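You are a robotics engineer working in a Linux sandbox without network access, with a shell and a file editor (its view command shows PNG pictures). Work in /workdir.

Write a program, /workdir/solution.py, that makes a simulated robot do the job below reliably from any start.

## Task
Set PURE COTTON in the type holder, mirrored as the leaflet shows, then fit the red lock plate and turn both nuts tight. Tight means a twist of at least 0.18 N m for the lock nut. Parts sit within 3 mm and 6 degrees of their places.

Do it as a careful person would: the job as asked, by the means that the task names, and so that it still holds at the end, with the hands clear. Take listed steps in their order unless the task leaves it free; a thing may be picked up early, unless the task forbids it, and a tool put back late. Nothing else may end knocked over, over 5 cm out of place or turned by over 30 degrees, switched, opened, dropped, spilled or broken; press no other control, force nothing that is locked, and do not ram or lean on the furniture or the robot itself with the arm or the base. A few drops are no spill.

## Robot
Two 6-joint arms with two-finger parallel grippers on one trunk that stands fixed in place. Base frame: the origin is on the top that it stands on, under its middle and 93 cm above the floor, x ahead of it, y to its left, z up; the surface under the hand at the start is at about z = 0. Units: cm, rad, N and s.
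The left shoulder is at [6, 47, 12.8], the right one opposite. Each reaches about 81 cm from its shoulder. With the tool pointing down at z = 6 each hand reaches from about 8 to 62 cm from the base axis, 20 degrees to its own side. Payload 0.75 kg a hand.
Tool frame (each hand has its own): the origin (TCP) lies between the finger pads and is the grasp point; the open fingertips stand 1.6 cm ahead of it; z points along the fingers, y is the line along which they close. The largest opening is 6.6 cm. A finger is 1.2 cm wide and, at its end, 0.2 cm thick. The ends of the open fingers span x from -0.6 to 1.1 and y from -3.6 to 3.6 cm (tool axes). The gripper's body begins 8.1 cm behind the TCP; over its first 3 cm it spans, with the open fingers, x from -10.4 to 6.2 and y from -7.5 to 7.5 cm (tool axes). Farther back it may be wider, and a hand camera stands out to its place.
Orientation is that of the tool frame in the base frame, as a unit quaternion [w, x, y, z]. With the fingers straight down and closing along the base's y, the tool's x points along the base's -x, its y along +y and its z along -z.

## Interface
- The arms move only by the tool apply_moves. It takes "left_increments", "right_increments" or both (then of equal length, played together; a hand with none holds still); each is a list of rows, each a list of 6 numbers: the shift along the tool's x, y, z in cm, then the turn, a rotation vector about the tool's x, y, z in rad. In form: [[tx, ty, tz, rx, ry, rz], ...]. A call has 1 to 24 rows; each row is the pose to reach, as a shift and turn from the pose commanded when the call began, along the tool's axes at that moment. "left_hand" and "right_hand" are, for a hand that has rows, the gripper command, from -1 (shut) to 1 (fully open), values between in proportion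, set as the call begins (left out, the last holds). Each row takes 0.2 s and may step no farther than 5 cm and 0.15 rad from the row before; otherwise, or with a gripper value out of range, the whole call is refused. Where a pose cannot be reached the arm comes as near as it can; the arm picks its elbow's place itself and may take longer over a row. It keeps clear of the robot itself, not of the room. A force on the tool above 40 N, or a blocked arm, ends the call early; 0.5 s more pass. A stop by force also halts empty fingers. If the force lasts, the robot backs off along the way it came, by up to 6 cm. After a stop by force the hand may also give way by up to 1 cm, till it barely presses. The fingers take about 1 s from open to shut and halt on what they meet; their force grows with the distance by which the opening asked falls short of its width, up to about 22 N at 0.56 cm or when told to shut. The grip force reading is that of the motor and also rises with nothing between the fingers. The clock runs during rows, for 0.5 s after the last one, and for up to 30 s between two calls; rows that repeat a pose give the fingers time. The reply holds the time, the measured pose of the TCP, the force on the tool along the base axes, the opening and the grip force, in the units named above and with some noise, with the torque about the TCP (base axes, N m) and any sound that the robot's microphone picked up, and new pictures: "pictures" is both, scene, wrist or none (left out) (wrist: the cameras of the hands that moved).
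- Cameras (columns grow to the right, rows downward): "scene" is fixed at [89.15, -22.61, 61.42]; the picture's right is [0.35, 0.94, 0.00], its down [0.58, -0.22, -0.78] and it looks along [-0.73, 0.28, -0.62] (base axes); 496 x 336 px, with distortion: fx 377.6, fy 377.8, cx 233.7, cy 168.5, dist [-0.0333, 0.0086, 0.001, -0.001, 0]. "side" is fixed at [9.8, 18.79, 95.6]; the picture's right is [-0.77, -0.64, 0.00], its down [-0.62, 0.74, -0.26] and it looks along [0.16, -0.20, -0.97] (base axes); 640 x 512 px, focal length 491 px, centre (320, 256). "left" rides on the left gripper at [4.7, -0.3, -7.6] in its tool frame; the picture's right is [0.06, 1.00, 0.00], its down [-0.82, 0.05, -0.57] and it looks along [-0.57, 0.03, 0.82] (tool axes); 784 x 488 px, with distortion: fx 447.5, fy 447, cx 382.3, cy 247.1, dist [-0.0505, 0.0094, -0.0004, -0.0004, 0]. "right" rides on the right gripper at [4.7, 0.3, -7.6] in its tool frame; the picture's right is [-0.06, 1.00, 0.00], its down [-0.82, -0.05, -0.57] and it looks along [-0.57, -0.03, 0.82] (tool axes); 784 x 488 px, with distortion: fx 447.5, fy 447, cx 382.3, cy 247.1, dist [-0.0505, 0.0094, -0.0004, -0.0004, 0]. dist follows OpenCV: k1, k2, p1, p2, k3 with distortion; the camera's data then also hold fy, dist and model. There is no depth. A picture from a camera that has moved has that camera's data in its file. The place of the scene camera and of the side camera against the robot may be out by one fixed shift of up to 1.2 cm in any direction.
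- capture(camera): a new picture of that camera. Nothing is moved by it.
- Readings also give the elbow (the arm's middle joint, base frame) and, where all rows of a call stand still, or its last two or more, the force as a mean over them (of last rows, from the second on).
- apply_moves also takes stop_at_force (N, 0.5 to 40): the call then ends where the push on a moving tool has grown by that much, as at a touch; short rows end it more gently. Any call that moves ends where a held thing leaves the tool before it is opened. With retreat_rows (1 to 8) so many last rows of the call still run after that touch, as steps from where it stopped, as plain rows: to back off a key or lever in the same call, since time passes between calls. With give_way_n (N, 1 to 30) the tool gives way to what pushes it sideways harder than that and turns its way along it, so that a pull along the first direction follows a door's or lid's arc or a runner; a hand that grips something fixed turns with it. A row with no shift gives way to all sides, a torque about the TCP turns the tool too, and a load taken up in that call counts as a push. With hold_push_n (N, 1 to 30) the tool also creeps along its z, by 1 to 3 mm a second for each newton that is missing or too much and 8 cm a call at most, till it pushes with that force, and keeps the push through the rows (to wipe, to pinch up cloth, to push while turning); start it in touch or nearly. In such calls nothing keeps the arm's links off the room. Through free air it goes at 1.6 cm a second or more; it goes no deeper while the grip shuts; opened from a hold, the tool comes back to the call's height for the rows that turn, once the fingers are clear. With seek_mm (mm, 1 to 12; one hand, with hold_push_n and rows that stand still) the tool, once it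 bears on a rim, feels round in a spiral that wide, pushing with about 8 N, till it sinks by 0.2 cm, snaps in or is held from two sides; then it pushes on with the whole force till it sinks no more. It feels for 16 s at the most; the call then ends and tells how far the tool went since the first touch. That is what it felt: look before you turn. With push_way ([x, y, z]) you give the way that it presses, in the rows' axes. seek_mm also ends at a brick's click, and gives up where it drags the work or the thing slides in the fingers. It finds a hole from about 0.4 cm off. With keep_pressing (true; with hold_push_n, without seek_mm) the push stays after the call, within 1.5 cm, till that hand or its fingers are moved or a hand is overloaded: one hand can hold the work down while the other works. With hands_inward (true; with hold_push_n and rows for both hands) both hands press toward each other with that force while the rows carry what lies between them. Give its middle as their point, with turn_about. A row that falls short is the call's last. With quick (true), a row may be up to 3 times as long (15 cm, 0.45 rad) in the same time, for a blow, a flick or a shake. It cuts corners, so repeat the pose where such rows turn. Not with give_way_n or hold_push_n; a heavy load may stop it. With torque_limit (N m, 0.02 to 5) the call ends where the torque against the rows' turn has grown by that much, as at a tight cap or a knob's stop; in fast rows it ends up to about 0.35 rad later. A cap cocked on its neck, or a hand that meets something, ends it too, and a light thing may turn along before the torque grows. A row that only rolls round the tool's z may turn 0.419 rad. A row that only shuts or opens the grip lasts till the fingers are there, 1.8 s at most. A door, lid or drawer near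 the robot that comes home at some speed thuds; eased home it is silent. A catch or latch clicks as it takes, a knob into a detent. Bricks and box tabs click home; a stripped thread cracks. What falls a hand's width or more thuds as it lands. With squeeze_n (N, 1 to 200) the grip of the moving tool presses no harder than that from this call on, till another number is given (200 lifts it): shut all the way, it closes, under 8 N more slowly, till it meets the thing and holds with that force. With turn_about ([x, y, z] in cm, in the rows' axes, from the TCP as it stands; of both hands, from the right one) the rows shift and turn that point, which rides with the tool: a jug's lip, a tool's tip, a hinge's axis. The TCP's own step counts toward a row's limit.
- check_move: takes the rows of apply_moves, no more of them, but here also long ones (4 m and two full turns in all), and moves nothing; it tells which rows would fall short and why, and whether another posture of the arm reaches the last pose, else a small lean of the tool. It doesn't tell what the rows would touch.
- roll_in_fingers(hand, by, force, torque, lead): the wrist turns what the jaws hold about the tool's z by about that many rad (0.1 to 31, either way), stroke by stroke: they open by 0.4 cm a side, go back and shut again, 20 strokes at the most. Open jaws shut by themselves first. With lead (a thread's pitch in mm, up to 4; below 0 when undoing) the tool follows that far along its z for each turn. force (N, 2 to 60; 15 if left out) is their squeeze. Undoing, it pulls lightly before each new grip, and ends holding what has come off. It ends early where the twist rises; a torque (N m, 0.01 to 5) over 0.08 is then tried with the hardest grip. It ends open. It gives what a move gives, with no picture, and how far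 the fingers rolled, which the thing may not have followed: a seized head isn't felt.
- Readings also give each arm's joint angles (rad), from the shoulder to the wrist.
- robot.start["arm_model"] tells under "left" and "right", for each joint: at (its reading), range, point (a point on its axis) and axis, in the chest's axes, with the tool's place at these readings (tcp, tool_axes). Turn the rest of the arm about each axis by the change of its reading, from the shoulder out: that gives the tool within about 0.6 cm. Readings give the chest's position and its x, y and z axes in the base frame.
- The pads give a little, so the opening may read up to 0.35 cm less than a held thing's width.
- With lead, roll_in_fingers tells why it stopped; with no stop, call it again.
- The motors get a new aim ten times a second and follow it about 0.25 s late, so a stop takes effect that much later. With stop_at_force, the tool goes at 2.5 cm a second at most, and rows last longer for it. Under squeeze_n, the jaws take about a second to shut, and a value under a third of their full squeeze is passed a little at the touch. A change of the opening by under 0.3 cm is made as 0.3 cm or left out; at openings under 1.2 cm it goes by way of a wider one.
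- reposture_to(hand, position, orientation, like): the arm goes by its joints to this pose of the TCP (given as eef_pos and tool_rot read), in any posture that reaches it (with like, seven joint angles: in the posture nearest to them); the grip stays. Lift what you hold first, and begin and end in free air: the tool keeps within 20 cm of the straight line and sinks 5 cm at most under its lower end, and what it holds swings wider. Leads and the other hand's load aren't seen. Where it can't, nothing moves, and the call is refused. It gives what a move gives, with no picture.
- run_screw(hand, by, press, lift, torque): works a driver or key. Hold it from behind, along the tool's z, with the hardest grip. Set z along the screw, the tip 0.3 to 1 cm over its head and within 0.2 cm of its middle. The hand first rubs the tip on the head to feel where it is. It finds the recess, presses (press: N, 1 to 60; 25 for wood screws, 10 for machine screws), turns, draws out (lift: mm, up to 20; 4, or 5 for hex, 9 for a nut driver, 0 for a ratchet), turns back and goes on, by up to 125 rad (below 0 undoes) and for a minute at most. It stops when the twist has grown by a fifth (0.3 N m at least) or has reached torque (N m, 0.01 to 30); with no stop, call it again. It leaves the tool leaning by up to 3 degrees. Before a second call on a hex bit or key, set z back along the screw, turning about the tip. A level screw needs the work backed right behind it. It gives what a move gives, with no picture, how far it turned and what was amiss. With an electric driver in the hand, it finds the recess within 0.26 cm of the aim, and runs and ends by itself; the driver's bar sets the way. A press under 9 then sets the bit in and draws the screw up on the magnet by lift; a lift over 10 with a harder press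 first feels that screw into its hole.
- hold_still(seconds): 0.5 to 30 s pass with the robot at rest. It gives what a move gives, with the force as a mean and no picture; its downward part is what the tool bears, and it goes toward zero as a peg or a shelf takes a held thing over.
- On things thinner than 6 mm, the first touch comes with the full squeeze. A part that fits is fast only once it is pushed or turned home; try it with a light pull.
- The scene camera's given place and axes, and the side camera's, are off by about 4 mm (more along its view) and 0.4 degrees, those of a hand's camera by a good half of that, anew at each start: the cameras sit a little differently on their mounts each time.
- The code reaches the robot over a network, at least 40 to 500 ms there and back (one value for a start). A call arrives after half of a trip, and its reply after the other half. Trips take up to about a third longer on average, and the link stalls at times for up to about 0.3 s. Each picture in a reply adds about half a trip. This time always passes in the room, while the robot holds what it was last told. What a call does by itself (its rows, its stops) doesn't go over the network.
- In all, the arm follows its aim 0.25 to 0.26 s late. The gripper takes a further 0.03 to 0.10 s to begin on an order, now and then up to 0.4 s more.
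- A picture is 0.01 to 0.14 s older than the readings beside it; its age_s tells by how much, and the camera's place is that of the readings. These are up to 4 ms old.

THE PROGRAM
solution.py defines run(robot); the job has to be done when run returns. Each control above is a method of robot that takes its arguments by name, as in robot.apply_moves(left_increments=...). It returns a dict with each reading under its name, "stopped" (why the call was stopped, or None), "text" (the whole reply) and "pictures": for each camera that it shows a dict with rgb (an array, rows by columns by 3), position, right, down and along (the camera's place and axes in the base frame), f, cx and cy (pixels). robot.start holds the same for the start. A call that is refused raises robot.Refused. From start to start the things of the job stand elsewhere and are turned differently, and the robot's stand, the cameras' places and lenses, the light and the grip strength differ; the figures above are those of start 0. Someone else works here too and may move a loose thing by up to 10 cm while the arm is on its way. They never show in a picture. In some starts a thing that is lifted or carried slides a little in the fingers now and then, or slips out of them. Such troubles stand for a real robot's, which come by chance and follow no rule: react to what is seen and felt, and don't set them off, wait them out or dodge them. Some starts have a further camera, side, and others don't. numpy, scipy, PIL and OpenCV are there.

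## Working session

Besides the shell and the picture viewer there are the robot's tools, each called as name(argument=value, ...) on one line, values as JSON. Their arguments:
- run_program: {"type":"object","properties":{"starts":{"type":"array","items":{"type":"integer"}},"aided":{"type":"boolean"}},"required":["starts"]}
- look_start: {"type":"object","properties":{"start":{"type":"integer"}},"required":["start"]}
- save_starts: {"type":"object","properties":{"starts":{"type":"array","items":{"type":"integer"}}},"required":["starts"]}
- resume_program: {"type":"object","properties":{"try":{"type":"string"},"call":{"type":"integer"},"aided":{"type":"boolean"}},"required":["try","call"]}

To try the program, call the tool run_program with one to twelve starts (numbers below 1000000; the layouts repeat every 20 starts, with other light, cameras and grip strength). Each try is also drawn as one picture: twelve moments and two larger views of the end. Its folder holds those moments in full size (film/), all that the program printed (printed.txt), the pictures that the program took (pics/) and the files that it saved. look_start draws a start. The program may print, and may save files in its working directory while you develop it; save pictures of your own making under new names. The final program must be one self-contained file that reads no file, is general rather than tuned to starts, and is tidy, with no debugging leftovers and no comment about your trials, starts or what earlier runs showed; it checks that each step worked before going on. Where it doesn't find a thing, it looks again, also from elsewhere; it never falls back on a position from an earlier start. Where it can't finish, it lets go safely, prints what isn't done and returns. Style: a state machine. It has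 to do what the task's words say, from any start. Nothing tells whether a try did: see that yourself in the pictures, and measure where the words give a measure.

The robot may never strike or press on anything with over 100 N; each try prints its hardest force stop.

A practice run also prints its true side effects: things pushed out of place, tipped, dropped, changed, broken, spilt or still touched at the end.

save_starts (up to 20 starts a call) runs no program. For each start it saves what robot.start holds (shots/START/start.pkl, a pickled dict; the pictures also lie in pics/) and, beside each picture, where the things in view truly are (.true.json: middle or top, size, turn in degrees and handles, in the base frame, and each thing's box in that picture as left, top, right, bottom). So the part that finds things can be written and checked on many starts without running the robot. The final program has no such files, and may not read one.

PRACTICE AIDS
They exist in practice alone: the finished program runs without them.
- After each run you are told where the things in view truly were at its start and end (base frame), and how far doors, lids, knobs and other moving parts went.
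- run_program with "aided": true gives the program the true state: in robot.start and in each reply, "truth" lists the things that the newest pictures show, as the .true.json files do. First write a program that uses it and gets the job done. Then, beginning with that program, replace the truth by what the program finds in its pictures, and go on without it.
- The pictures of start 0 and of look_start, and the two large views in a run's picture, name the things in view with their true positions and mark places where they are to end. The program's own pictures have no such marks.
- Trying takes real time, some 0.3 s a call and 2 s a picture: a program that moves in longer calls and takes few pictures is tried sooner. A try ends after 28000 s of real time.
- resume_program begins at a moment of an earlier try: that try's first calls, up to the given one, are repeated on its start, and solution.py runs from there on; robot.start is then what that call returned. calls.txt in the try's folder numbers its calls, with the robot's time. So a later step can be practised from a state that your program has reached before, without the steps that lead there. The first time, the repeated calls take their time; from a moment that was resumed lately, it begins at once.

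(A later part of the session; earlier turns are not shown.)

```bash
cd /workdir && cat src/e_arm.py
```

```text
# ---------------------------------------------------------------- the arms

def turns(axis, angles):
    """Rotations about one of the coordinate axes, for an array of angles."""
    angles = np.asarray(angles, float)
    out = np.zeros(angles.shape + (3, 3))
    i, j = (axis + 1) % 3, (axis + 2) % 3
    out[..., axis, axis] = 1
    out[..., i, i] = out[..., j, j] = np.cos(angles)
    out[..., j, i] = np.sin(angles)
    out[..., i, j] = -out[..., j, i]
    return out


class Kinematics:
    """Closed-form kinematics of one arm; the left arm is the mirror image of the right."""
    JOINTS = [0, 1, 3, 4, 5, 6]
    TOOL_AXES = np.array([[0, 0, 1.], [0, 1, 0], [-1, 0, 0]])

    def __init__(self, side, start):
        model = start['arm_model'][side]
        points = np.array(model['point'])
        self.mirror = np.diag([1, -1 if side == 'left' else 1, 1, 1.])
        self.shoulder = points[1] + start['chest position']
        upper = points[3] - points[1]
        self.upper, self.fore, self.hand = norm(upper), norm(points[5] - points[3]), norm(model['tcp'] - points[5])
        reach = turns(2, model['at'][0]).T @ self.mirror[:3, :3] @ upper
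        self.crank = np.arctan2(reach[0], reach[2]) - model['at'][1]
        self.limits = np.array(model['range'])[self.JOINTS]

    def forward(self, q):
        q = np.moveaxis(q, -1, 0)
        upper = turns(2, q[0]) @ turns(1, q[1] + self.crank)
        fore = turns(2, q[0]) @ turns(1, q[1] + q[2] - np.pi / 2)
        tool = fore @ turns(0, q[3]) @ turns(1, q[4]) @ turns(0, q[5]) @ self.TOOL_AXES
        place = upper[..., 2] * self.upper + fore[..., 0] * self.fore + tool[..., 2] * self.hand
        return shift(*self.shoulder) @ self.mirror @ pose(tool, place) @ self.mirror

    def inverse(self, T):
        """Joint angles for one pose or an array of poses, and by how much the arm is short of stretched.

        The elbow stays a little bent even for a pose that is too far, or it might snap through.
        """
        T = self.mirror @ shift(*-self.shoulder) @ T @ self.mirror
        wrist = T[..., :3, 3] - self.hand * T[..., :3, 2]
        swing, distance = np.arctan2(wrist[..., 1], wrist[..., 0]), norm(wrist)
        bend = np.arccos(np.clip((distance ** 2 - self.upper ** 2 - self.fore ** 2) / (2 * self.upper * self.fore), -1, np.cos(0.12)))
        lift = (np.arctan2(norm(wrist[..., :2]), wrist[..., 2]) - self.crank
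                - np.arctan2(self.fore * np.sin(bend), self.upper + self.fore * np.cos(bend)))
        fore = turns(2, swing) @ turns(1, lift + bend + self.crank - np.pi / 2)
        M = np.swapaxes(fore, -1, -2) @ T[..., :3, :3] @ self.TOOL_AXES.T
        q = np.stack([swing, lift, bend + self.crank, np.arctan2(M[..., 1, 0], -M[..., 2, 0]),
                      np.arccos(np.clip(M[..., 0, 0], -1, 1)), np.arctan2(M[..., 0, 1], M[..., 0, 2])], -1)
        return q, self.upper + self.fore - distance

    def trunk_room(self, q):
        """How much room the hand and the forearm leave the trunk at these joint angles."""
        tool, upper = self.forward(q), turns(2, q[..., 0]) @ turns(1, q[..., 1] + self.crank)
        elbow = self.shoulder + upper[..., 2] @ self.mirror[:3, :3] * self.upper
        forearm = np.linspace(tool[..., :3, 3] - self.hand * tool[..., :3, 2], elbow, 8)
        hand = carry(tool, np.vstack([BODY_POINTS, *on_fingers([TIP], 6.6)]))
        return np.minimum(from_trunk(hand).min(-1) - 2.7, from_trunk(forearm).min(0) - 6.6)


class Calibration:
    """Kalman filter over each arm's joint offsets and camera mount, and the holder's place on the mat."""
    PER_ARM = np.array([0.012, 0.015, 0.02, 0.05, 0.05, 0.05, 0.25, 0.25, 0.25, 0.005, 0.005, 0.005])
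    PLAY = np.array([0.08, 0.08, 0.09, 0.007, 0.007, 0.005])

    def __init__(self):
        self.mean = np.zeros(27)
        self.covariance = np.diag(np.r_[self.PER_ARM, self.PER_ARM, 3, 3, 0.2] ** 2)

    def holder(self, mean=None):
        x, y, yaw = (self.mean if mean is None else mean)[24:]
        return flat_pose(x, y, MAT_TOP, yaw)

    def put_holder(self, T, spread):
        self.mean[24:] = T[0, 3], T[1, 3], yaw_of(T)
        self.covariance[24:] = self.covariance[:, 24:] = 0
        self.loosen_holder(spread)

    def loosen_holder(self, spread):
        self.covariance[24:, 24:] += np.diag(np.array([spread, spread, spread / 10]) ** 2)

    def linearise(self, predict):
        """A predicted pose, and how it changes (along its own axes) with the filter's state."""
        base = predict(self.mean)
        back = inv(base)
        J = np.zeros((6, len(self.mean)))
        for k in range(len(self.mean)):
            D = (back @ predict(self.mean + 1e-5 * (np.arange(len(self.mean)) == k))) / 1e-5
            J[:, k] = D[0, 3], D[1, 3], D[2, 3], D[2, 1], D[0, 2], D[1, 0]
        return base, J

    def doubt(self, predict):
        """The covariance of a predicted pose."""
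        J = self.linearise(predict)[1]
        return J @ self.covariance @ J.T + np.diag(self.PLAY ** 2)

    def update(self, predict, measured, info, play, gate=40):
        """Take in a measured pose unless it is too far from the predicted one."""
        noise = np.linalg.inv(info + np.diag([0.1] * 3 + [10] * 3)) + np.diag(np.square(play))
        before = self.mean.copy()
        for _ in range(2):
            predicted, J = self.linearise(predict)
            miss = pose_to_twist(inv(predicted) @ measured) + J @ (self.mean - before)
            total = J @ self.covariance @ J.T + noise
            if miss @ np.linalg.solve(total, miss) > gate:
                self.mean = before
                return False
            gain = self.covariance @ J.T @ np.linalg.inv(total)
            self.mean = before + gain @ miss
        self.covariance = self.covariance - gain @ total @ gain.T
        return True


class Trouble(Exception):
    """A step did not go as it should."""


class Arm:
    """One arm. Poses given to and returned by it are true ones, as far as the calibration knows.

    `load` is the part that it holds, with its pose in the tool frame. `sag` is how far the joints would
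    rest from their commands if they had no friction. `barred` are postures that it was stopped short of.
    """
    FULL_GAP, TRUNK_MARGIN = 6.6, 2.5

    def __init__(self, side, link, calibration):
        self.side, self.link, self.calibration = side, link, calibration
        self.kinematics = Kinematics(side, link.reading)
        self.first, self.hand_of = (0, -1) if side == 'left' else (12, 1)
        self.command, self.sag = self.kinematics.forward(self.angles), np.zeros(6)
        self.load = self.open_view = None
        self.calibrated, self.surveyed, self.barred = False, 0, []

    def read(self, name):
        return self.link.reading[f'{self.side}_{name}']

    @property
    def angles(self):
        """The joints as they are read."""
        return np.array(self.read('joint angles'))[Kinematics.JOINTS]

    @property
    def joints(self):
        """The joints as they are commanded."""
        return self.kinematics.inverse(self.command)[0]

    @property
    def rolled(self):
        """How far the last joint has turned about the tool's z."""
        return self.hand_of * self.joints[5]

    @property
    def friction(self):
        """How far friction lets each joint trail its command; the shoulder's grows with the reach."""
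        return np.array([2, 0.37 * norm((self.command[:3, 3] - self.kinematics.shoulder)[:2]), 6.5, 2.5, 3.2, 2.5]) / 1000

    @property
    def offsets(self):
        return self.calibration.mean[self.first:self.first + 6]

    @property
    def gap(self):
        return self.read('finger_gap')

    @property
    def twist(self):
        """The torque that resists the tool's rolling forward."""
        return -np.dot(self.read('wrist_torque'), self.command[:3, 2])

    def mount(self, mean=None):
        mean = self.calibration.mean if mean is None else mean
        return CAMERA_MOUNT[self.side] @ twist_to_pose(mean[self.first + 6:self.first + 12])

    def tool_model(self):
        """The tool's present true pose as a function of the calibration's state."""
        q = self.angles
        return lambda mean: self.kinematics.forward(q + mean[self.first:self.first + 6])

    @property
    def tool(self):
        return self.tool_model()(self.calibration.mean)

    @property
    def carried(self):
        return Part(self.load.kind, self.tool @ self.load.pose)

    def joints_for(self, T):
        return self.kinematics.inverse(T)[0] - self.offsets

    def can_reach(self, T, slack=1.0):
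        q, left = self.kinematics.inverse(T)
        q = q - self.offsets
        low, high = self.kinematics.limits.T
        free = (q > low + 0.13).all(-1) & (q < high - 0.13).all(-1) & (q[..., 4] > 0.3) & (abs(q[..., 3]) < 1.7)
        for joints in self.barred:
            free &= abs(q - joints).max(-1) > 0.15
        return free & (left > slack) & (self.kinematics.trunk_room(q) > self.TRUNK_MARGIN)

    def effort(self, T):
        """Roughly the seconds that it takes to get to a pose."""
        return (abs(self.joints_for(T) - self.joints) * (2.5, 2.5, 2, 1.4, 1.4, 1.4)).max(-1)

    def path(self, stations, step):
        """Commanded poses that take the joints through these stations in steps that a row can make."""
        out = []
        for a, b in zip(stations, stations[1:]):
            for count in range(1, 200):
                poses = self.kinematics.forward(np.linspace(a, b, count + 1))
                steps = inv(poses[:-1]) @ poses[1:]
                if norm(steps[:, :3, 3]).max() <= step and norm(rotvec(steps[:, :3, :3])).max() <= 0.14:
                    break
            out += list(poses[1:])
        return out

    def play(self, poses, opening=None, **options):
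        """Send commanded poses (as they would be read); returns why the arm stopped early, if it did."""
        if opening is not None:
            options[f'{self.side}_hand'] = float(np.clip(2 * opening / self.FULL_GAP - 1, -1, 1))
        stopped = None
        for first in range(0, len(poses), 24):
            batch = poses[first:first + 24]
            options[f'{self.side}_increments'] = [pose_to_twist(inv(self.command) @ T).tolist() for T in batch]
            reply = self.link.call('apply_moves', **options)
            stopped = reply['stopped'] or ('out of reach' if 'out of reach' in reply['text'] else None)
            self.command = self.kinematics.forward(self.angles) if stopped else batch[-1]
            if stopped:
                break
        if self.load and self.gap < 1.2:
            raise Trouble(f'the {self.load.kind.name} slipped out of the {self.side} hand')
        return stopped

    def move(self, poses, **options):
        stopped = self.play(poses, **options)
        if stopped:
            self.barred = self.barred[-5:] + [self.kinematics.inverse(poses[-1])[0]]
            raise Trouble(f'the {self.side} arm was stopped: {stopped}')

    def follow(self, start, end, up, **options):
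        """Take the joints from start to end with the shoulder raised by `up`.

        The shoulder comes down last, so that friction leaves the tool a little high and never low.
        """
        shoulder, trail = np.eye(6)[1], self.friction[1] + self.sag[1]
        first, last = start - shoulder * (up + trail), end - shoulder * max(up + trail, 0.075)
        poses = self.path([self.joints, first, last], 4.) + self.path([last, end], 2.5)
        self.move(poses + poses[-1:], **options)
        self.sag[1] = self.angles[1] - end[1] + self.friction[1]

    def nudge(self, target, step=0.5, **options):
        """Go to a pose nearby.

        Each joint's command first leaps ahead by what friction will take up. In the end it comes back
        to where the joint is not strained, so that this does not creep on.
        """
        here, there, friction = self.angles, self.joints_for(target), self.friction
        self.sag = np.clip(self.sag, here - self.joints - friction, here - self.joints + friction)
        lead = friction * np.clip((there - here) / 0.003, -1, 1) - self.sag
        poses = self.path([self.joints, here + lead], 4.) + self.path([here + lead, there + lead], step)
        self.move(poses + [poses[-1], self.kinematics.forward(there - self.sag)], **options)
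        self.sag += 0.7 * (self.angles - there)

    def trim(self, by):
        """Shift the fingertips a little with the wrist alone, which has the least friction."""
        wrist, tip = apply(self.tool, [-Z * self.kinematics.hand, TIP])
        self.nudge(pose(turn_between(tip - wrist, tip + by - wrist), wrist) @ shift(*-wrist) @ self.tool)

    def lift(self, by):
        self.nudge(shift(*by) @ self.tool, 1.5)

    def aim_higher(self, by):
        """Shift the command alone, which changes how hard the soft arm bears down on what it holds."""
        self.move([shift(0, 0, by) @ self.command])

    def feel(self):
        """Press down lightly and feel round in a small spiral, till the load sinks onto its stud."""
        self.play([self.command] * 3, hold_push_n=2, seek_mm=3, push_way=(-self.tool[2, :3]).tolist())
        self.command = self.kinematics.forward(self.angles)

    def roll(self, by, rate, **options):
        """Turn the last joint alone, at `rate` a row."""
        shares = np.linspace(0, 1, int(np.ceil(abs(by) / rate)) + 1)[1:]
        return self.play([self.command @ pose(rot(Z * by * share)) for share in [*shares, 1, 1]], **options)

    def grip(self, opening, rows=3):
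        self.play([self.command] * rows, opening)

    def look(self):
        """A picture from the hand's camera, with its calibrated pose and the fingers masked out."""
        view = View(self.link.robot.capture(camera=self.side)['pictures'][self.side])
        tool = self.tool_model()
        view.camera_model = lambda mean: tool(mean) @ self.mount(mean)
        view.pose = view.camera_model(self.calibration.mean)
        self.hide_fingers(view)
        return view

    def hide_fingers(self, view):
        for solid in FINGER_SOLIDS:
            for points in on_fingers(solid, self.gap):
                view.clear &= ~view.shadow(apply(view.pose @ inv(self.mount()), points), 4)

    def would_show(self, tools, points):
        """For each tool pose and each point, whether a type there would be seen well enough to be read."""
        cameras = tools @ self.mount()
        pixels = self.open_view.pixels(carry(inv(cameras), points))
        rays = cameras[:, None, :3, 3] - points
        return self.open_view.sees(pixels) & (norm(rays) < 36) & (angle_between(rays, Z) < 42 * DEG)

    def calibrate_mount(self, picture):
        """Find where the camera sits from the outline of the open fingers."""
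        view = View(picture)
        fingers = Body(Shape([line for lines in on_fingers(FINGER_EDGES, self.gap) for line in lines], spacing=0.15), np.eye(4))
        view.pose = self.mount()
        self.open_view = View(picture)
        self.hide_fingers(self.open_view)
        self.open_view.clear = cv2.distanceTransform(np.uint8(self.open_view.clear), cv2.DIST_L2, 3) > 32
        doubt = np.diag(self.calibration.PER_ARM[6:] ** 2)
        best = 0, None, None
        for offset in np.vstack([np.zeros(3), corners((-0.22,) * 3, (0.22,) * 3)]):
            mount, info = fit(view, [fingers], (20, 12, 7, 4, 2), doubt=doubt, start=view.pose @ shift(*offset))
            if fingers.score > best[0]:
                best = fingers.score, mount, info
        return best[0] > 0.7 and self.calibration.update(self.mount, best[1], best[2], [0.02, 0.02, 0.03, 0.002, 0.002, 0.002])


class Link:
    """The robot and its newest readings."""

    def __init__(self, robot):
        self.robot, self.reading = robot, robot.start

    def call(self, name, **arguments):
        self.reading = getattr(self.robot, name)(**arguments)
        return self.reading
```

```bash
cd /workdir && cat src/f_bench.py src/g_plan.py
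```

```text
# ---------------------------------------------------------------- what lies where

class Place:
    """Where a part belongs, in the holder's frame, and the places that have to be filled before it.

    The part begins to be guided `entry` above its `spot` and is let go `depth` above it. `play` is how it
    may sit there, `tolerance` how far off it may be seen to be (shift and turn).
    """

    def __init__(self, kind, spot, after, entry, depth, play, tolerance):
        self.kind, self.spot, self.after, self.entry, self.depth = kind, spot, list(after), entry, depth
        self.play, self.tolerance = np.array(play), np.array(tolerance)
        self.filled = self.tight = False


def offset_from(holder, spot, T):
    """The shift and turn of a pose from a spot on the holder, in the holder's axes."""
    seen = inv(holder) @ T
    return np.r_[seen[:3, 3] - spot[:3, 3], rotvec(seen[:3, :3] @ spot[:3, :3].T)]


def list_places():
    types = []
    for names, side in ROWS:
        x, row = WALL_X, []
        for kind in map(TYPES.get, names):
            row.append(Place(kind, shift(x + kind.size[0] / 2, side * ROW_Y, FLOOR), row, RAIL - FLOOR, 0.05,
                             (0.06, 0.04, 0.02, 0.003, 0.003, 0.025), (0.3, 0.2, 0.3, 0.1, 0.1, 0.1)))
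            x += kind.size[0]
        types += row
    plate = Place(PLATE, shift(STUD_X - PLATE_HOLE_X, 0, FLOOR), types, STUD_TOP - FLOOR, 1.2,
                  (0.04, 0.04, 0.02, 0.003, 0.003, 0.01), (0.3, 0.3, 0.25, 0.06, 0.08, 0.08))
    top = FLOOR + PLATE.size[2]
    nuts = [Place(NUT, shift(STUD_X, side * STUD_Y, top), [plate], STUD_TOP - top, 0.7,
                  (0.04, 0.04, 0.3, 0.01, 0.01, 0), (0.3, 0.3, 1., 0.15, 0.15, 7)) for side in (1, -1)]
    return types + [plate] + nuts


class Terrain:
    """Heights of everything on the table, for keeping the hand clear of it."""
    CELL, LOW, COUNT = 0.25, np.array([-20., -70.]), np.array([440, 560])

    def __init__(self, mat, solids):
        spots = np.stack(np.meshgrid(*(low + self.CELL * np.arange(count) for low, count in zip(self.LOW, self.COUNT)), [0.]), -1)[:, :, 0]
        far, right = np.moveaxis(apply(inv(mat), spots)[..., :2] * (1, -1) - MAT_SIZE / 2, -1, 0)
        paper = apply(inv(mat @ flat_pose(7.4, 24.6, 0, 11 * DEG)), spots)[..., :2].min(-1)
        self.height = np.float32(np.maximum.reduce([
            MAT_TOP * (beyond_mat(mat, spots) < 0),
            np.clip(2 * (far - 3.6), 0, 40),                    # the leaflet
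            11.7 * (paper > 0),                                 # the stack of paper
            3.6 * (right > 4.8), 6.6 * (right > 6.4),           # the tools beside the mat
            6 * (norm(spots) < 5)]))                            # the foot of the robot's trunk
        for points in solids:
            mask = np.zeros(self.height.shape, np.uint8)
            cv2.fillConvexPoly(mask, cv2.convexHull(np.int32(np.round((points[:, :2] - self.LOW) / self.CELL * 16))), 1, cv2.LINE_8, 4)
            np.maximum(self.height, mask * np.float32(points[:, 2].max()), out=self.height)
        self._widened = {}

    def over(self, points, margin):
        """How high points are over the highest thing within a margin of them."""
        if margin not in self._widened:
            size = 2 * int(margin / self.CELL) + 1
            self._widened[margin] = cv2.dilate(self.height, cv2.getStructuringElement(cv2.MORPH_ELLIPSE, (size, size)))
        at = np.clip(np.round((points[..., :2] - self.LOW) / self.CELL), 0, self.COUNT - 1).astype(int)
        return points[..., 2] - self._widened[margin][at[..., 1], at[..., 0]]

    def hand_fits(self, tools, gaps, fingers=FINGER_POINTS):
        """Whether the hand has room at these poses, to work between things."""
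        fingers = np.vstack([points for gap in gaps for points in on_fingers(fingers, gap)])
        return (self.over(carry(tools, BODY_POINTS), 1).min(-1) > 0.8) & (self.over(carry(tools, fingers), 0.25).min(-1) > 0.1)

    def headroom(self, tools, gap, load=None):
        """How high the hand and its load pass over things."""
        points = np.vstack([BODY_POINTS, *on_fingers(FINGER_POINTS, gap)] + ([load.hull] if load else []))
        return self.over(carry(tools, points), 1.5).min(-1)


class Bench:
    """The mat, the holder with its places, and the loose parts."""

    def __init__(self, mat, calibration):
        self.mat, self.calibration = mat, calibration
        self.places, self.parts, self.foreign = list_places(), [], []
        self.holder_known = False

    @property
    def holder(self):
        return self.calibration.holder()

    def set_parts(self, holder=None):
        holder = self.holder if holder is None else holder
        return [Part(place.kind, holder @ place.spot) for place in self.places if place.filled]

    def open_places(self):
        return [place for place in self.places if not place.filled and all(other.filled for other in place.after)]

    def unfill(self, place, part):
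        """Count a place's part, and those that come after it, as loose parts that lie on the holder."""
        for other in self.places:
            if other.filled and place in other.after and other.kind is not NUT:
                other.filled = False
                self.add(Part(other.kind, self.holder @ other.spot))
        place.filled = False
        self.add(part)

    def place_of(self, part):
        """The open place in which a part sits already, if there is one."""
        for place in self.open_places():
            for turn in place.kind.turns * (place.kind is part.kind):
                if (abs(offset_from(self.holder, place.spot @ turn, part.pose)) < place.tolerance).all():
                    return place

    def on_holder(self, part):
        return box_distance(apply(inv(self.holder), part.centre)[:2], -HOLDER_SIZE / 2, HOLDER_SIZE / 2) < 0.6

    def outward(self, point):
        """The direction in which a point lies from the mat, or from its middle if it is well on it."""
        own = apply(inv(self.mat), point)[:2]
        beyond = own - np.clip(own, 2 - MAT_SIZE / 2, MAT_SIZE / 2 - 2)
        return self.mat[:3, :2] @ unit(beyond if beyond.any() else own)

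    def add(self, part):
        """Take in a part in the stead of whatever was thought to lie there; any good picture overrules it."""
        part.distance = np.inf
        self.parts = [other for other in self.parts if norm(other.centre - part.centre) > 1.3] + [part]

    def doubt(self, part):
        part.kind, part.sure = PLATE if part.kind is PLATE else BLOCK, False

    def forget(self):
        """Let new pictures overrule all that is known of the loose parts."""
        self.parts = [part for part in self.parts if part.sure]
        for part in self.parts:
            part.distance = np.inf

    def terrain(self, without=None):
        solids = [part.hull for part in self.parts + self.foreign + self.set_parts() if part is not without]
        if self.holder_known:
            studs = [((STUD_X - 0.4, y - 0.4, 0), (STUD_X + 0.4, y + 0.4, STUD_TOP)) for y in (STUD_Y, -STUD_Y)]
            solids += [apply(self.holder, corners(*box)) for box in HOLDER.boxes + studs]
        return Terrain(self.mat, solids)

    def observe(self, view):
        """Bring the list of loose parts up to date with a picture."""
        known = self.set_parts()
        seen = find_parts(view, self.mat, known)
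        free = uncovered(view, known) & view.clear
        for part in seen:
            if self.on_holder(part):
                self.doubt(part)

        def same(old, new):
            return apart(view, old, new) < 1.7

        seen = [new for new in seen if new.sure or not any(same(old, new) for old in self.foreign)]
        for old in list(self.parts):
            matches = [new for new in seen if same(old, new)]
            if any(new.sure > old.sure or (new.sure == old.sure and new.distance < old.distance + 2) for new in matches):
                self.parts.remove(old)
            elif matches:
                seen = [new for new in seen if new not in matches]
            elif view.sees(view.project(old.hull)).all():
                shadow = view.shadow(old.hull)
                if free[shadow].all() and (view.brass | view.red)[shadow].mean() < 0.1:
                    self.parts.remove(old)
        self.parts += seen

    def confirm(self, view, expected):
        """The part that was expected, with its pose as a close picture has it; None if it isn't there."""
        part = min(self.parts, key=lambda part: norm(part.centre - expected.centre), default=None)
        if part is None or part.kind is not expected.kind or not part.sure or norm(part.centre - expected.centre) > 2:
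            return None
        up = abs(part.pose[2, :3])
        spread = np.r_[0.4 - 0.2 * up, 0.01 + 0.1 * up * (part.kind is not NUT) + 0.05 * (up.max() < 0.99)]
        cover = [Body(HOLDER, self.holder)] + [Body(other.kind.shape, other.pose) for other in self.parts + self.set_parts() if other is not part]
        flat_nut = part.kind is NUT and up[2] > 0.99
        body = searched_flat_nut(view, part.centre, spread, 24, cover) if flat_nut else searched(view, part, spread, 24, cover)
        if body.score < 0.45:
            self.doubt(part)
            return None
        part.pose = body.pose
        return part


# ---------------------------------------------------------------- choosing grips and viewpoints

DOWN = np.diag([-1., 1, -1])
ATTITUDES = np.array([rot(Z * yaw) @ DOWN @ rot(Y * pitch) @ rot(X * lean)
                      for yaw, pitch, lean in grid(range(0, 360, 15), range(-24, 49, 12), range(-30, 31, 15)) * DEG])
APPROACH = shift(0, 0, -5)

# `tool` is the hand's pose in the part's frame before it shuts, `hold` the part's in the hand's afterward.
# With no `opening` the fingers stand shut beside the part, to push it.
Grip = collections.namedtuple('Grip', 'arm part tool hold opening fitting cost')
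# `spot` is where the part is left: in the holder's frame if it goes to a `place`, else in the base frame.
Plan = collections.namedtuple('Plan', 'grip place spot cost')


def viewpoints(arm, terrain, targets, distance):
    """Tool poses in which the camera has one of the targets in free sight, and its lines of sight."""
    mount = arm.mount()
    ray = mount[:3, :3] @ unit(np.array([0, -0.37 if arm.load else -0.14, 1]))
    tools = pose(ATTITUDES, np.reshape(targets, (-1, 1, 3)) - ATTITUDES @ (mount[:3, 3] + ray * distance)).reshape(-1, 4, 4)
    tools = tools[arm.can_reach(tools)]
    sight = carry(tools, mount[:3, 3] + np.outer(np.linspace(0, distance - 5, 8), ray))
    tools = tools[(terrain.headroom(tools, arm.FULL_GAP, arm.load) > 2.5) & (terrain.over(sight, 0).min(-1) > 0)]
    return tools, tools[:, :3, :3] @ ray


def can_approach(arm, terrain, tools):
    """Whether the hand gets to these poses, from where it hovers and looks."""
    hovers = tools @ APPROACH
    return arm.can_reach(tools) & arm.can_reach(hovers, 0.3) & terrain.hand_fits(hovers, [arm.FULL_GAP])


def grips_of(bench, arms, part):
    """All ways to take hold of a part that are in reach and leave the hand room."""
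    terrain, kind, grips = bench.terrain(without=part), part.kind, []
    depth = kind.depth if part.upright else max(kind.depth, 0.3 * (kind is not PLATE))
    for (k, axis), sign in itertools.product(enumerate(kind.closings), (1, -1)):
        y = part.pose[:3, :3] @ axis * sign
        if abs(y[2]) > 0.5:
            continue
        down, width = unit(y * y[2] - Z), np.ptp(kind.hull @ axis)
        pitch, skew = (grid(range(-40, 41, 10), [0] if kind in (NUT, PLATE) else [0, -20, 20]) * DEG).T
        z = Rotation.from_rotvec(np.outer(pitch, y)).apply(down)
        tips = part.centre + np.outer(depth - 0.53 * abs(np.sin(pitch)), down)
        square = pose(np.stack([np.cross(y, z), y + 0 * z, z], -1), tips) @ shift(*-TIP)
        tools = pose(Rotation.from_rotvec(np.outer(skew, down)).as_matrix() @ square[:, :3, :3], tips) @ shift(*-TIP)
        costs = 3 * abs(pitch) + 4 * pitch ** 2 + 15 * abs(skew)
        fitting = (part.upright and k < kind.fitting) & (skew == 0) & (abs(pitch) < (25 if kind is NUT else 45) * DEG)
        for arm in arms:
            left = can_approach(arm, terrain, tools)
            for room, dearer in ((2., 0), (1.1, 3)):
                opening = min(width + room, arm.FULL_GAP)
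                fits = left & terrain.hand_fits(tools, (width + 0.5, opening)) & terrain.hand_fits(tools @ shift(0, 0, -2), [opening])
                grips += [Grip(arm, part, inv(part.pose) @ tools[n], inv(square[n]) @ part.pose, opening,
                               fitting[n], costs[n] + dearer + 0.5 * arm.effort(tools[n])) for n in np.flatnonzero(fits)]
                left &= ~fits & (skew == 0)
    return grips


def plan_fit(bench, grips, place):
    """The cheapest of these grips with which the part goes straight to its place."""
    plans = []
    for arm in {grip.arm for grip in grips if grip.fitting}:
        options = [(grip, place.spot @ turn) for grip in grips if grip.fitting and grip.arm is arm for turn in place.kind.turns]
        tools = bench.holder @ np.array([spot for _, spot in options]) @ inv(np.array([grip.hold for grip, _ in options]))
        good = arm.can_reach(tools, 1.5) & arm.can_reach(shift(0, 0, 6) @ tools, 0.2)
        good &= bench.terrain().hand_fits(tools, [3], FINGER_POINTS[FINGER_POINTS[:, 2] < -1])
        costs = np.array([grip.cost for grip, _ in options]) + 0.3 * arm.effort(tools) + 3 * (~arm.can_reach(tools, 3))
        plans += [Plan(options[n][0], place, options[n][1], costs[n]) for n in np.flatnonzero(good)]
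    return min(plans, key=lambda plan: plan.cost, default=None)


def ways_to_rest(part):
    """Attitudes for putting a part down: (as it is let go, as it comes to rest, cost).

    A part that is let go within 20 degrees of standing on a side falls onto that side.
    """
    R = part.pose[:3, :3]
    sides = [side for side in np.vstack([np.eye(3), -np.eye(3)]) if side[2] == 0]
    if part.kind is NUT and R[2, 2] > -0.98:
        sides = [unit(R[2] * (1, 1, 0))]
    ups = [(Z, 0)] if R[2, 2] > -0.5 else []
    if R[2, 2] < 0.5:
        ups += [(side, 20) for side in sides if (R @ side)[2] > 0.5 or R[2, 2] <= -0.5]
    for up, cost in ups:
        turn = rotvec(turn_between(R @ up, Z))
        for short in (0, 10 * DEG, 20 * DEG):
            if not short or short < norm(turn) - 20 * DEG:
                yield rot(turn - short * unit(turn)) @ R, rot(turn) @ R, cost + 8 * short


def can_go_on(bench, arms, part):
    """Whether a part that lay so could be set, or if it lies on its side, be stood up."""
    grips = grips_of(bench, arms, part)
    if part.upright:
        return all(plan_fit(bench, grips, place) for place in [p for p in bench.places if p.kind is part.kind and not p.filled][:1])
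    return tilt_of(part.pose) < 0.2 or any(grip.tool[2, 2] < -0.55 for grip in grips)


def plan_put(bench, arms, grips, anyhow=False):
    """A grip and a free spot on the mat where the part lies better for what comes next.

    With `anyhow` any spot will do, at worst the one that the part came from.
    """
    if not grips:
        return None
    part = grips[0].part
    terrain, kind = bench.terrain(without=part), part.kind
    radius = norm(kind.size[:2]) / 2
    spots = apply(bench.mat, grid(np.arange(-16, 16.1, 1.5), np.arange(-22.5, 23, 1.5), [MAT_TOP]))
    spots = spots[(terrain.over(spots, radius + 1.6) > -0.1) & (beyond_mat(bench.mat, spots) < -radius - 0.8)]
    nearness = 0.15 * norm(spots[:, :2] - (27, 0)) + 0.05 * norm(spots - part.centre)
    spots, nearness = spots[np.argsort(nearness)[:70]], np.sort(nearness)[:70]
    yaws = turns(2, np.arange(0, 360, 20) * DEG)
    options = [(grip.cost + cost, grip, let_go, rest) for grip in grips for let_go, rest, cost in ways_to_rest(part)
               if (let_go @ grip.hold[:3, :3].T)[2, 2] < -np.cos(46 * DEG)]
    checks = 0
    for cost, grip, let_go, rest in sorted(options, key=lambda option: option[0])[:60 if len(spots) else 0]:
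        def lying(R):
            lowest = ((kind.hull - kind.middle) @ R.T)[:, 2].min()
            return (pose(yaws @ R, spots[:, None] - Z * lowest) @ shift(*-kind.middle)).reshape(-1, 4, 4)

        tools = lying(let_go) @ inv(grip.hold)
        good = grip.arm.can_reach(tools, 2) & grip.arm.can_reach(shift(0, 0, 6) @ tools)
        good[good] = terrain.hand_fits(tools[good], (2.5, grip.opening)) & grip.arm.can_reach(tools[good] @ APPROACH, 0.5)
        costs = np.repeat(nearness, len(yaws)) + 0.3 * grip.arm.effort(tools) + np.where(good, 0, np.inf)
        for _ in range(6):
            n = costs.argmin()
            if np.isinf(costs[n]) or checks > 60:
                break
            checks += 1
            there, part.pose = part.pose, lying(rest)[n]
            better = can_go_on(bench, arms, part) or anyhow and checks > 12
            part.pose = there
            if better:
                return Plan(grip, None, lying(let_go)[n], cost + costs[n])
            costs[n % len(yaws)::len(yaws)] += 5
            costs[n - n % len(yaws):][:len(yaws)] += 1
    return Plan(grips[0], None, part.pose, 0) if anyhow else None


def plan_push(bench, arms, part):
    """A push on one side of a part that has no room for a grip, which slides it to where it has."""
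    around, terrain, hull, there = bench.terrain(), bench.terrain(without=part), part.hull, part.pose
    sides = [unit(axis * (sign, sign, 0)) for axis in there[:3, :3].T for sign in (1, -1) if abs(axis[2]) < 0.5]
    plans = []
    for way, length in itertools.product(sides, (2.5, 4.5)):
        steps = pose(position=np.outer(np.linspace(0, length, 4), way))
        part.pose = steps[-1] @ there
        over_edge = beyond_mat(bench.mat, part.centre) > -1.5 and hull[:, 2].min() > MAT_TOP / 2
        room = not over_edge and terrain.over(carry(steps[1:], hull), 0).min() > -0.4 and len(grips_of(bench, arms, part))
        part.pose = there
        tip = part.centre + way * (((hull - part.centre) @ way).min() - 1.1)
        tools = pose(ATTITUDES, (*tip[:2], hull[:, 2].min() + 0.35)) @ shift(*-TIP)
        stroke = shift(*way * 0.6) @ steps[:, None] @ tools
        for arm in arms if room else []:
            good = can_approach(arm, around, tools) & around.hand_fits(tools, [0]) & (arm.can_reach(stroke) & terrain.hand_fits(stroke, [0])).all(0)
            costs = 6 * angle_between(tools[:, :3, 2], -Z) + 0.3 * arm.effort(tools) - np.log(room)
            plans += [Plan(Grip(arm, part, inv(there) @ tools[n], None, 0, False, costs[n]), None, steps[-1] @ there, costs[n])
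                      for n in np.flatnonzero(good)]
    return min(plans, key=lambda plan: plan.cost, default=None)
```

```bash
cd /workdir && cat src/h_skills.py
```

```text
# ---------------------------------------------------------------- skills

class HolderLost(Trouble):
    """The holder is not where it was."""


Match = collections.namedtuple('Match', 'score holder info model')


class Skills:
    """Moving and looking with one arm at a time, while the other stays parked."""

    def __init__(self, robot):
        self.link, self.calibration = Link(robot), Calibration()
        self.arms = [Arm(side, self.link, self.calibration) for side in ('right', 'left')]
        self.bench = None

    def park(self, arm):
        side = np.sign(arm.kinematics.shoulder[1])
        self.travel(pose(rot(Z * side * -20 * DEG) @ DOWN, (27, 41 * side, 22)), arm=arm)

    def use(self, arm):
        if arm is not self.arm:
            self.park(self.arm)
            self.arm = arm

    def travel(self, target, opening=None, arm=None):
        """Go to a pose; where the direct way comes near to the trunk, swing away from that first."""
        arm = arm or self.arm
        ends = np.array([arm.angles, arm.joints_for(target)])
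        if arm.kinematics.trunk_room(np.linspace(*ends, 30)).min() < arm.TRUNK_MARGIN - 0.5:
            for joints in ends:
                self.go_over(arm, np.r_[min(joints[0], 1.15), joints[1] - 0.15, joints[2:]], opening)
        self.go_over(arm, ends[1], opening)

    def go_over(self, arm, joints, opening):
        """Take the joints to these angles, with the shoulder raised as far as the things in the way ask for."""
        way = np.linspace(arm.angles, joints, 30)
        raises = np.outer(np.arange(0, 0.6, 0.05), (0, -1, 0, 0, 0, 0))
        tools = arm.kinematics.forward(way + raises[:, None] + arm.offsets)
        room = self.bench.terrain().headroom(tools, max(arm.gap, opening or 0), arm.load)
        needed = np.minimum(2.3, np.maximum(room[0, 0] + np.arange(30), 0) - 0.05)
        needed = np.minimum(needed, np.maximum(room[0, -1] + np.arange(30)[::-1], 0) - 0.05)
        up = raises[np.minimum((room - needed).min(1), 0).argmax()]
        arm.follow(way[0], way[-1], -up[1], opening=opening)

    def look_at(self, point, distance, bearing, slant, arms=None, earlier=()):
        """A picture of a point, taken as nearly as can be from that bearing and slant, unlike earlier ones."""
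        wanted = rot(Z * bearing) @ rot(Y * slant) @ -Z
        terrain, options = self.bench.terrain(), []
        for arm, farther in itertools.product(arms or [self.arm], (0, 6)):
            tools, rays = viewpoints(arm, terrain, point, distance + farther)
            costs = 14 * angle_between(rays, wanted) + arm.effort(tools) + 3 * angle_between(tools[:, :3, 2], -Z)
            costs += 0.5 * farther + 6 * (arm is not self.arm) + 30 * (angle_between(rays, -Z) > 58 * DEG)
            for view in earlier:
                costs += 40 * np.maximum(45 * DEG - angle_between(rays, point - view.pose[:3, 3]), 0)
            options += [(costs.min(), arm, tools[costs.argmin()])] if len(tools) else []
        if not options:
            raise Trouble('no viewpoint is in reach')
        _, arm, tool = min(options, key=lambda option: option[0])
        self.use(arm)
        self.travel(tool, opening=None if arm.load else arm.FULL_GAP)
        return arm.look()

    def bearing_of(self, point):
        """The direction from the working arm's shoulder to a point."""
        return np.arctan2(*(point - self.arm.kinematics.shoulder)[1::-1])

    def match_holder(self, view, cover=(), by_ends=False):
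        """Fit the edges of the holder and of what is set in it. Returns its pose as the picture has it.

        Of fits that are nearly as good, the one nearest to what was expected is taken.
        With `by_ends` the score is no better than that of the holder's crosswise edges.
        """
        calibration, expected = self.calibration, self.calibration.holder()

        def model(mean):
            return inv(calibration.holder(mean)) @ view.camera_model(mean)

        def bodies():
            return [Body(HOLDER, expected)] + [Body(p.kind.shape, expected @ p.spot, p.play) for p in self.bench.places if p.filled]

        doubt = calibration.doubt(model)
        spread = np.sqrt(np.diag(doubt))
        reach = int(np.clip(2.5 * np.hypot(spread[:2].max() * view.scale(expected[:3, 3]), spread[3:5].max() * view.focal[0]), 9, 66))
        rolls = np.arange(-int(70 * spread[5]), int(70 * spread[5]) + 1) * 2 * DEG
        options = []
        for start in [view.pose] + camera_guesses(view, bodies(), reach, rolls, 3, cover):
            moved = bodies()
            camera, info = fit(view, moved, (10, 7, 5, 3, 2, 2), cover, 3 * doubt, start)
            score = sum(body.score * body.count for body in moved) / max(sum(body.count for body in moved), 60)
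            holder = view.pose @ inv(camera) @ expected
            if by_ends:
                ends = Body(HOLDER_ENDS, holder)
                fit(view, [ends], (2,), list(cover) + [Body(part.kind.shape, part.pose) for part in self.bench.set_parts(holder)])
                score = min(score, ends.score + 0.1)
            change = pose_to_twist(inv(view.pose) @ camera)
            options.append((score - 0.005 * change @ np.linalg.solve(doubt, change), Match(score, holder, info, model)))
        return max(options, key=lambda option: option[0])[1]

    def learn(self, view, match):
        """Let the calibration take in a picture of the holder, if it shows that well."""
        return match.score > 0.62 and self.calibration.update(match.model, inv(match.holder) @ view.pose, match.info, Calibration.PLAY)

    def see_holder(self, view, cover=()):
        """The holder's pose as this picture has it, which cancels the arm's errors near here."""
        self.calibration.loosen_holder(0.2)
        match = self.match_holder(view, cover)
        if match.score < 0.5:
            raise HolderLost('the holder is not where it was')
        self.calibration.put_holder(match.holder, 0.05)
        return match.holder

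    def see_load(self, view):
        """Find how the part sits between the fingers, where it may have slid or swung."""
        arm, load = self.arm, self.arm.load
        closing = abs(load.pose[1, :3])
        spread = np.r_[0.3 - 0.22 * closing, 0.02 + (0.01 if load.kind is NUT else 0.1) * closing]
        best = None
        for swing, x, z in sorted(grid((0, -0.2, 0.2, -0.45, 0.45), (0, -0.35, 0.35), (0, -0.35, 0.4)), key=norm):
            start = pose(rot(Y * swing), TIP + (x, 0, z)) @ shift(*-TIP) @ load.pose
            body = Body(load.kind.shape, inv(arm.mount()) @ start, spread, held=True)
            fit(view, [body], (12, 7, 4, 2, 2))
            if best is None or body.score > best.score + (0.07 if swing else 0.03):
                best = body
            if best.score > 0.7:
                break
        if best.score > 0.4:
            load.pose = arm.mount() @ best.pose
        return best

    def see_place(self, view, holder, place):
        """The fit of the part in a place, and how far it is off in the holder's axes (shift and turn).

        It is taken to sit as it should unless another pose fits clearly better.
        """
        cover = [Body(HOLDER, holder)] + [Body(p.kind.shape, holder @ p.spot) for p in self.bench.places if p.filled and p is not place]
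        loose = np.maximum(3 * place.play, (0.3, 0.15, 0.2, 0.05, 0.05, 0.001))
        starts = [(0, z, place.play, 0.15) for z in (0, 0.55) if z < place.tolerance[2]] + [(0, 0, loose, 0), (0, 0.55, loose, 0), (0.35, 0, loose, 0)]
        fits = [(fitted(view, place.kind, holder @ shift(x, 0, z) @ place.spot, spread, (8, 5, 3, 2), cover), favour) for x, z, spread, favour in starts]
        body, _ = max(fits, key=lambda option: option[0].score + option[1])
        return body, offset_from(holder, place.spot, body.pose)

    def sight(self):
        """Look at the held part and the holder together; returns the holder's pose."""
        view = self.arm.look()
        load = self.see_load(view)
        if load.score <= 0.4:
            raise Trouble(f'the {self.arm.load.kind.name} cannot be made out between the fingers')
        view.clear &= ~view.shadow(apply(view.pose @ load.pose, self.arm.load.kind.hull), 8)
        return self.see_holder(view)

    def steer(self, target, within, rounds=4):
        """Bring the fingertips to a pose by small steps, to `within` so much along the holder's axes.

        Returns how far off they still are.
        """
        arm, axes = self.arm, self.bench.holder[:3, :3]
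        for left in range(rounds, -1, -1):
            miss = (apply(arm.tool, TIP) - apply(target, TIP)) @ axes
            wrong, askew = abs(miss) > within, norm(rotvec(arm.tool[:3, :3].T @ target[:3, :3])) > 1.6 * DEG
            if not left or not (askew or wrong.any()):
                return miss
            if askew or wrong[2] or norm(miss * wrong) > 0.33:
                arm.nudge(target, 0.6)
            else:
                arm.trim(axes @ -(miss * wrong))

    def let_go(self, opening, back):
        """Open the fingers and draw the hand back."""
        self.arm.load = None
        self.arm.grip(opening)
        self.arm.lift(back)

    def over_nut(self, arm, foot):
        """The tool's poses, from the first to the last of the longest stroke that it can make round a nut."""
        terrain, rolls = self.bench.terrain(), np.linspace(-2.6, 2.6, 27)
        outward = unit((foot - arm.kinematics.shoulder) * (1, 1, 0))
        for lean in np.arange(0, 10, 3) * DEG:
            tool = pose(rot(np.cross(outward, Z) * lean) @ DOWN, foot) @ shift(0, 0, -TIP[2])
            tools = tool @ pose(turns(2, rolls - arm.hand_of * arm.joints_for(tool)[5]))
            good = arm.can_reach(tools) & (terrain.over(carry(tools, BODY_POINTS), 1).min(-1) > 0.8)
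            stroke = max((list(run) for free, run in itertools.groupby(range(len(rolls)), good.__getitem__) if free), key=len, default=[])
            if len(stroke) > 8:
                return lean - 0.004 * len(stroke), tools[stroke]
        return np.inf, None
```

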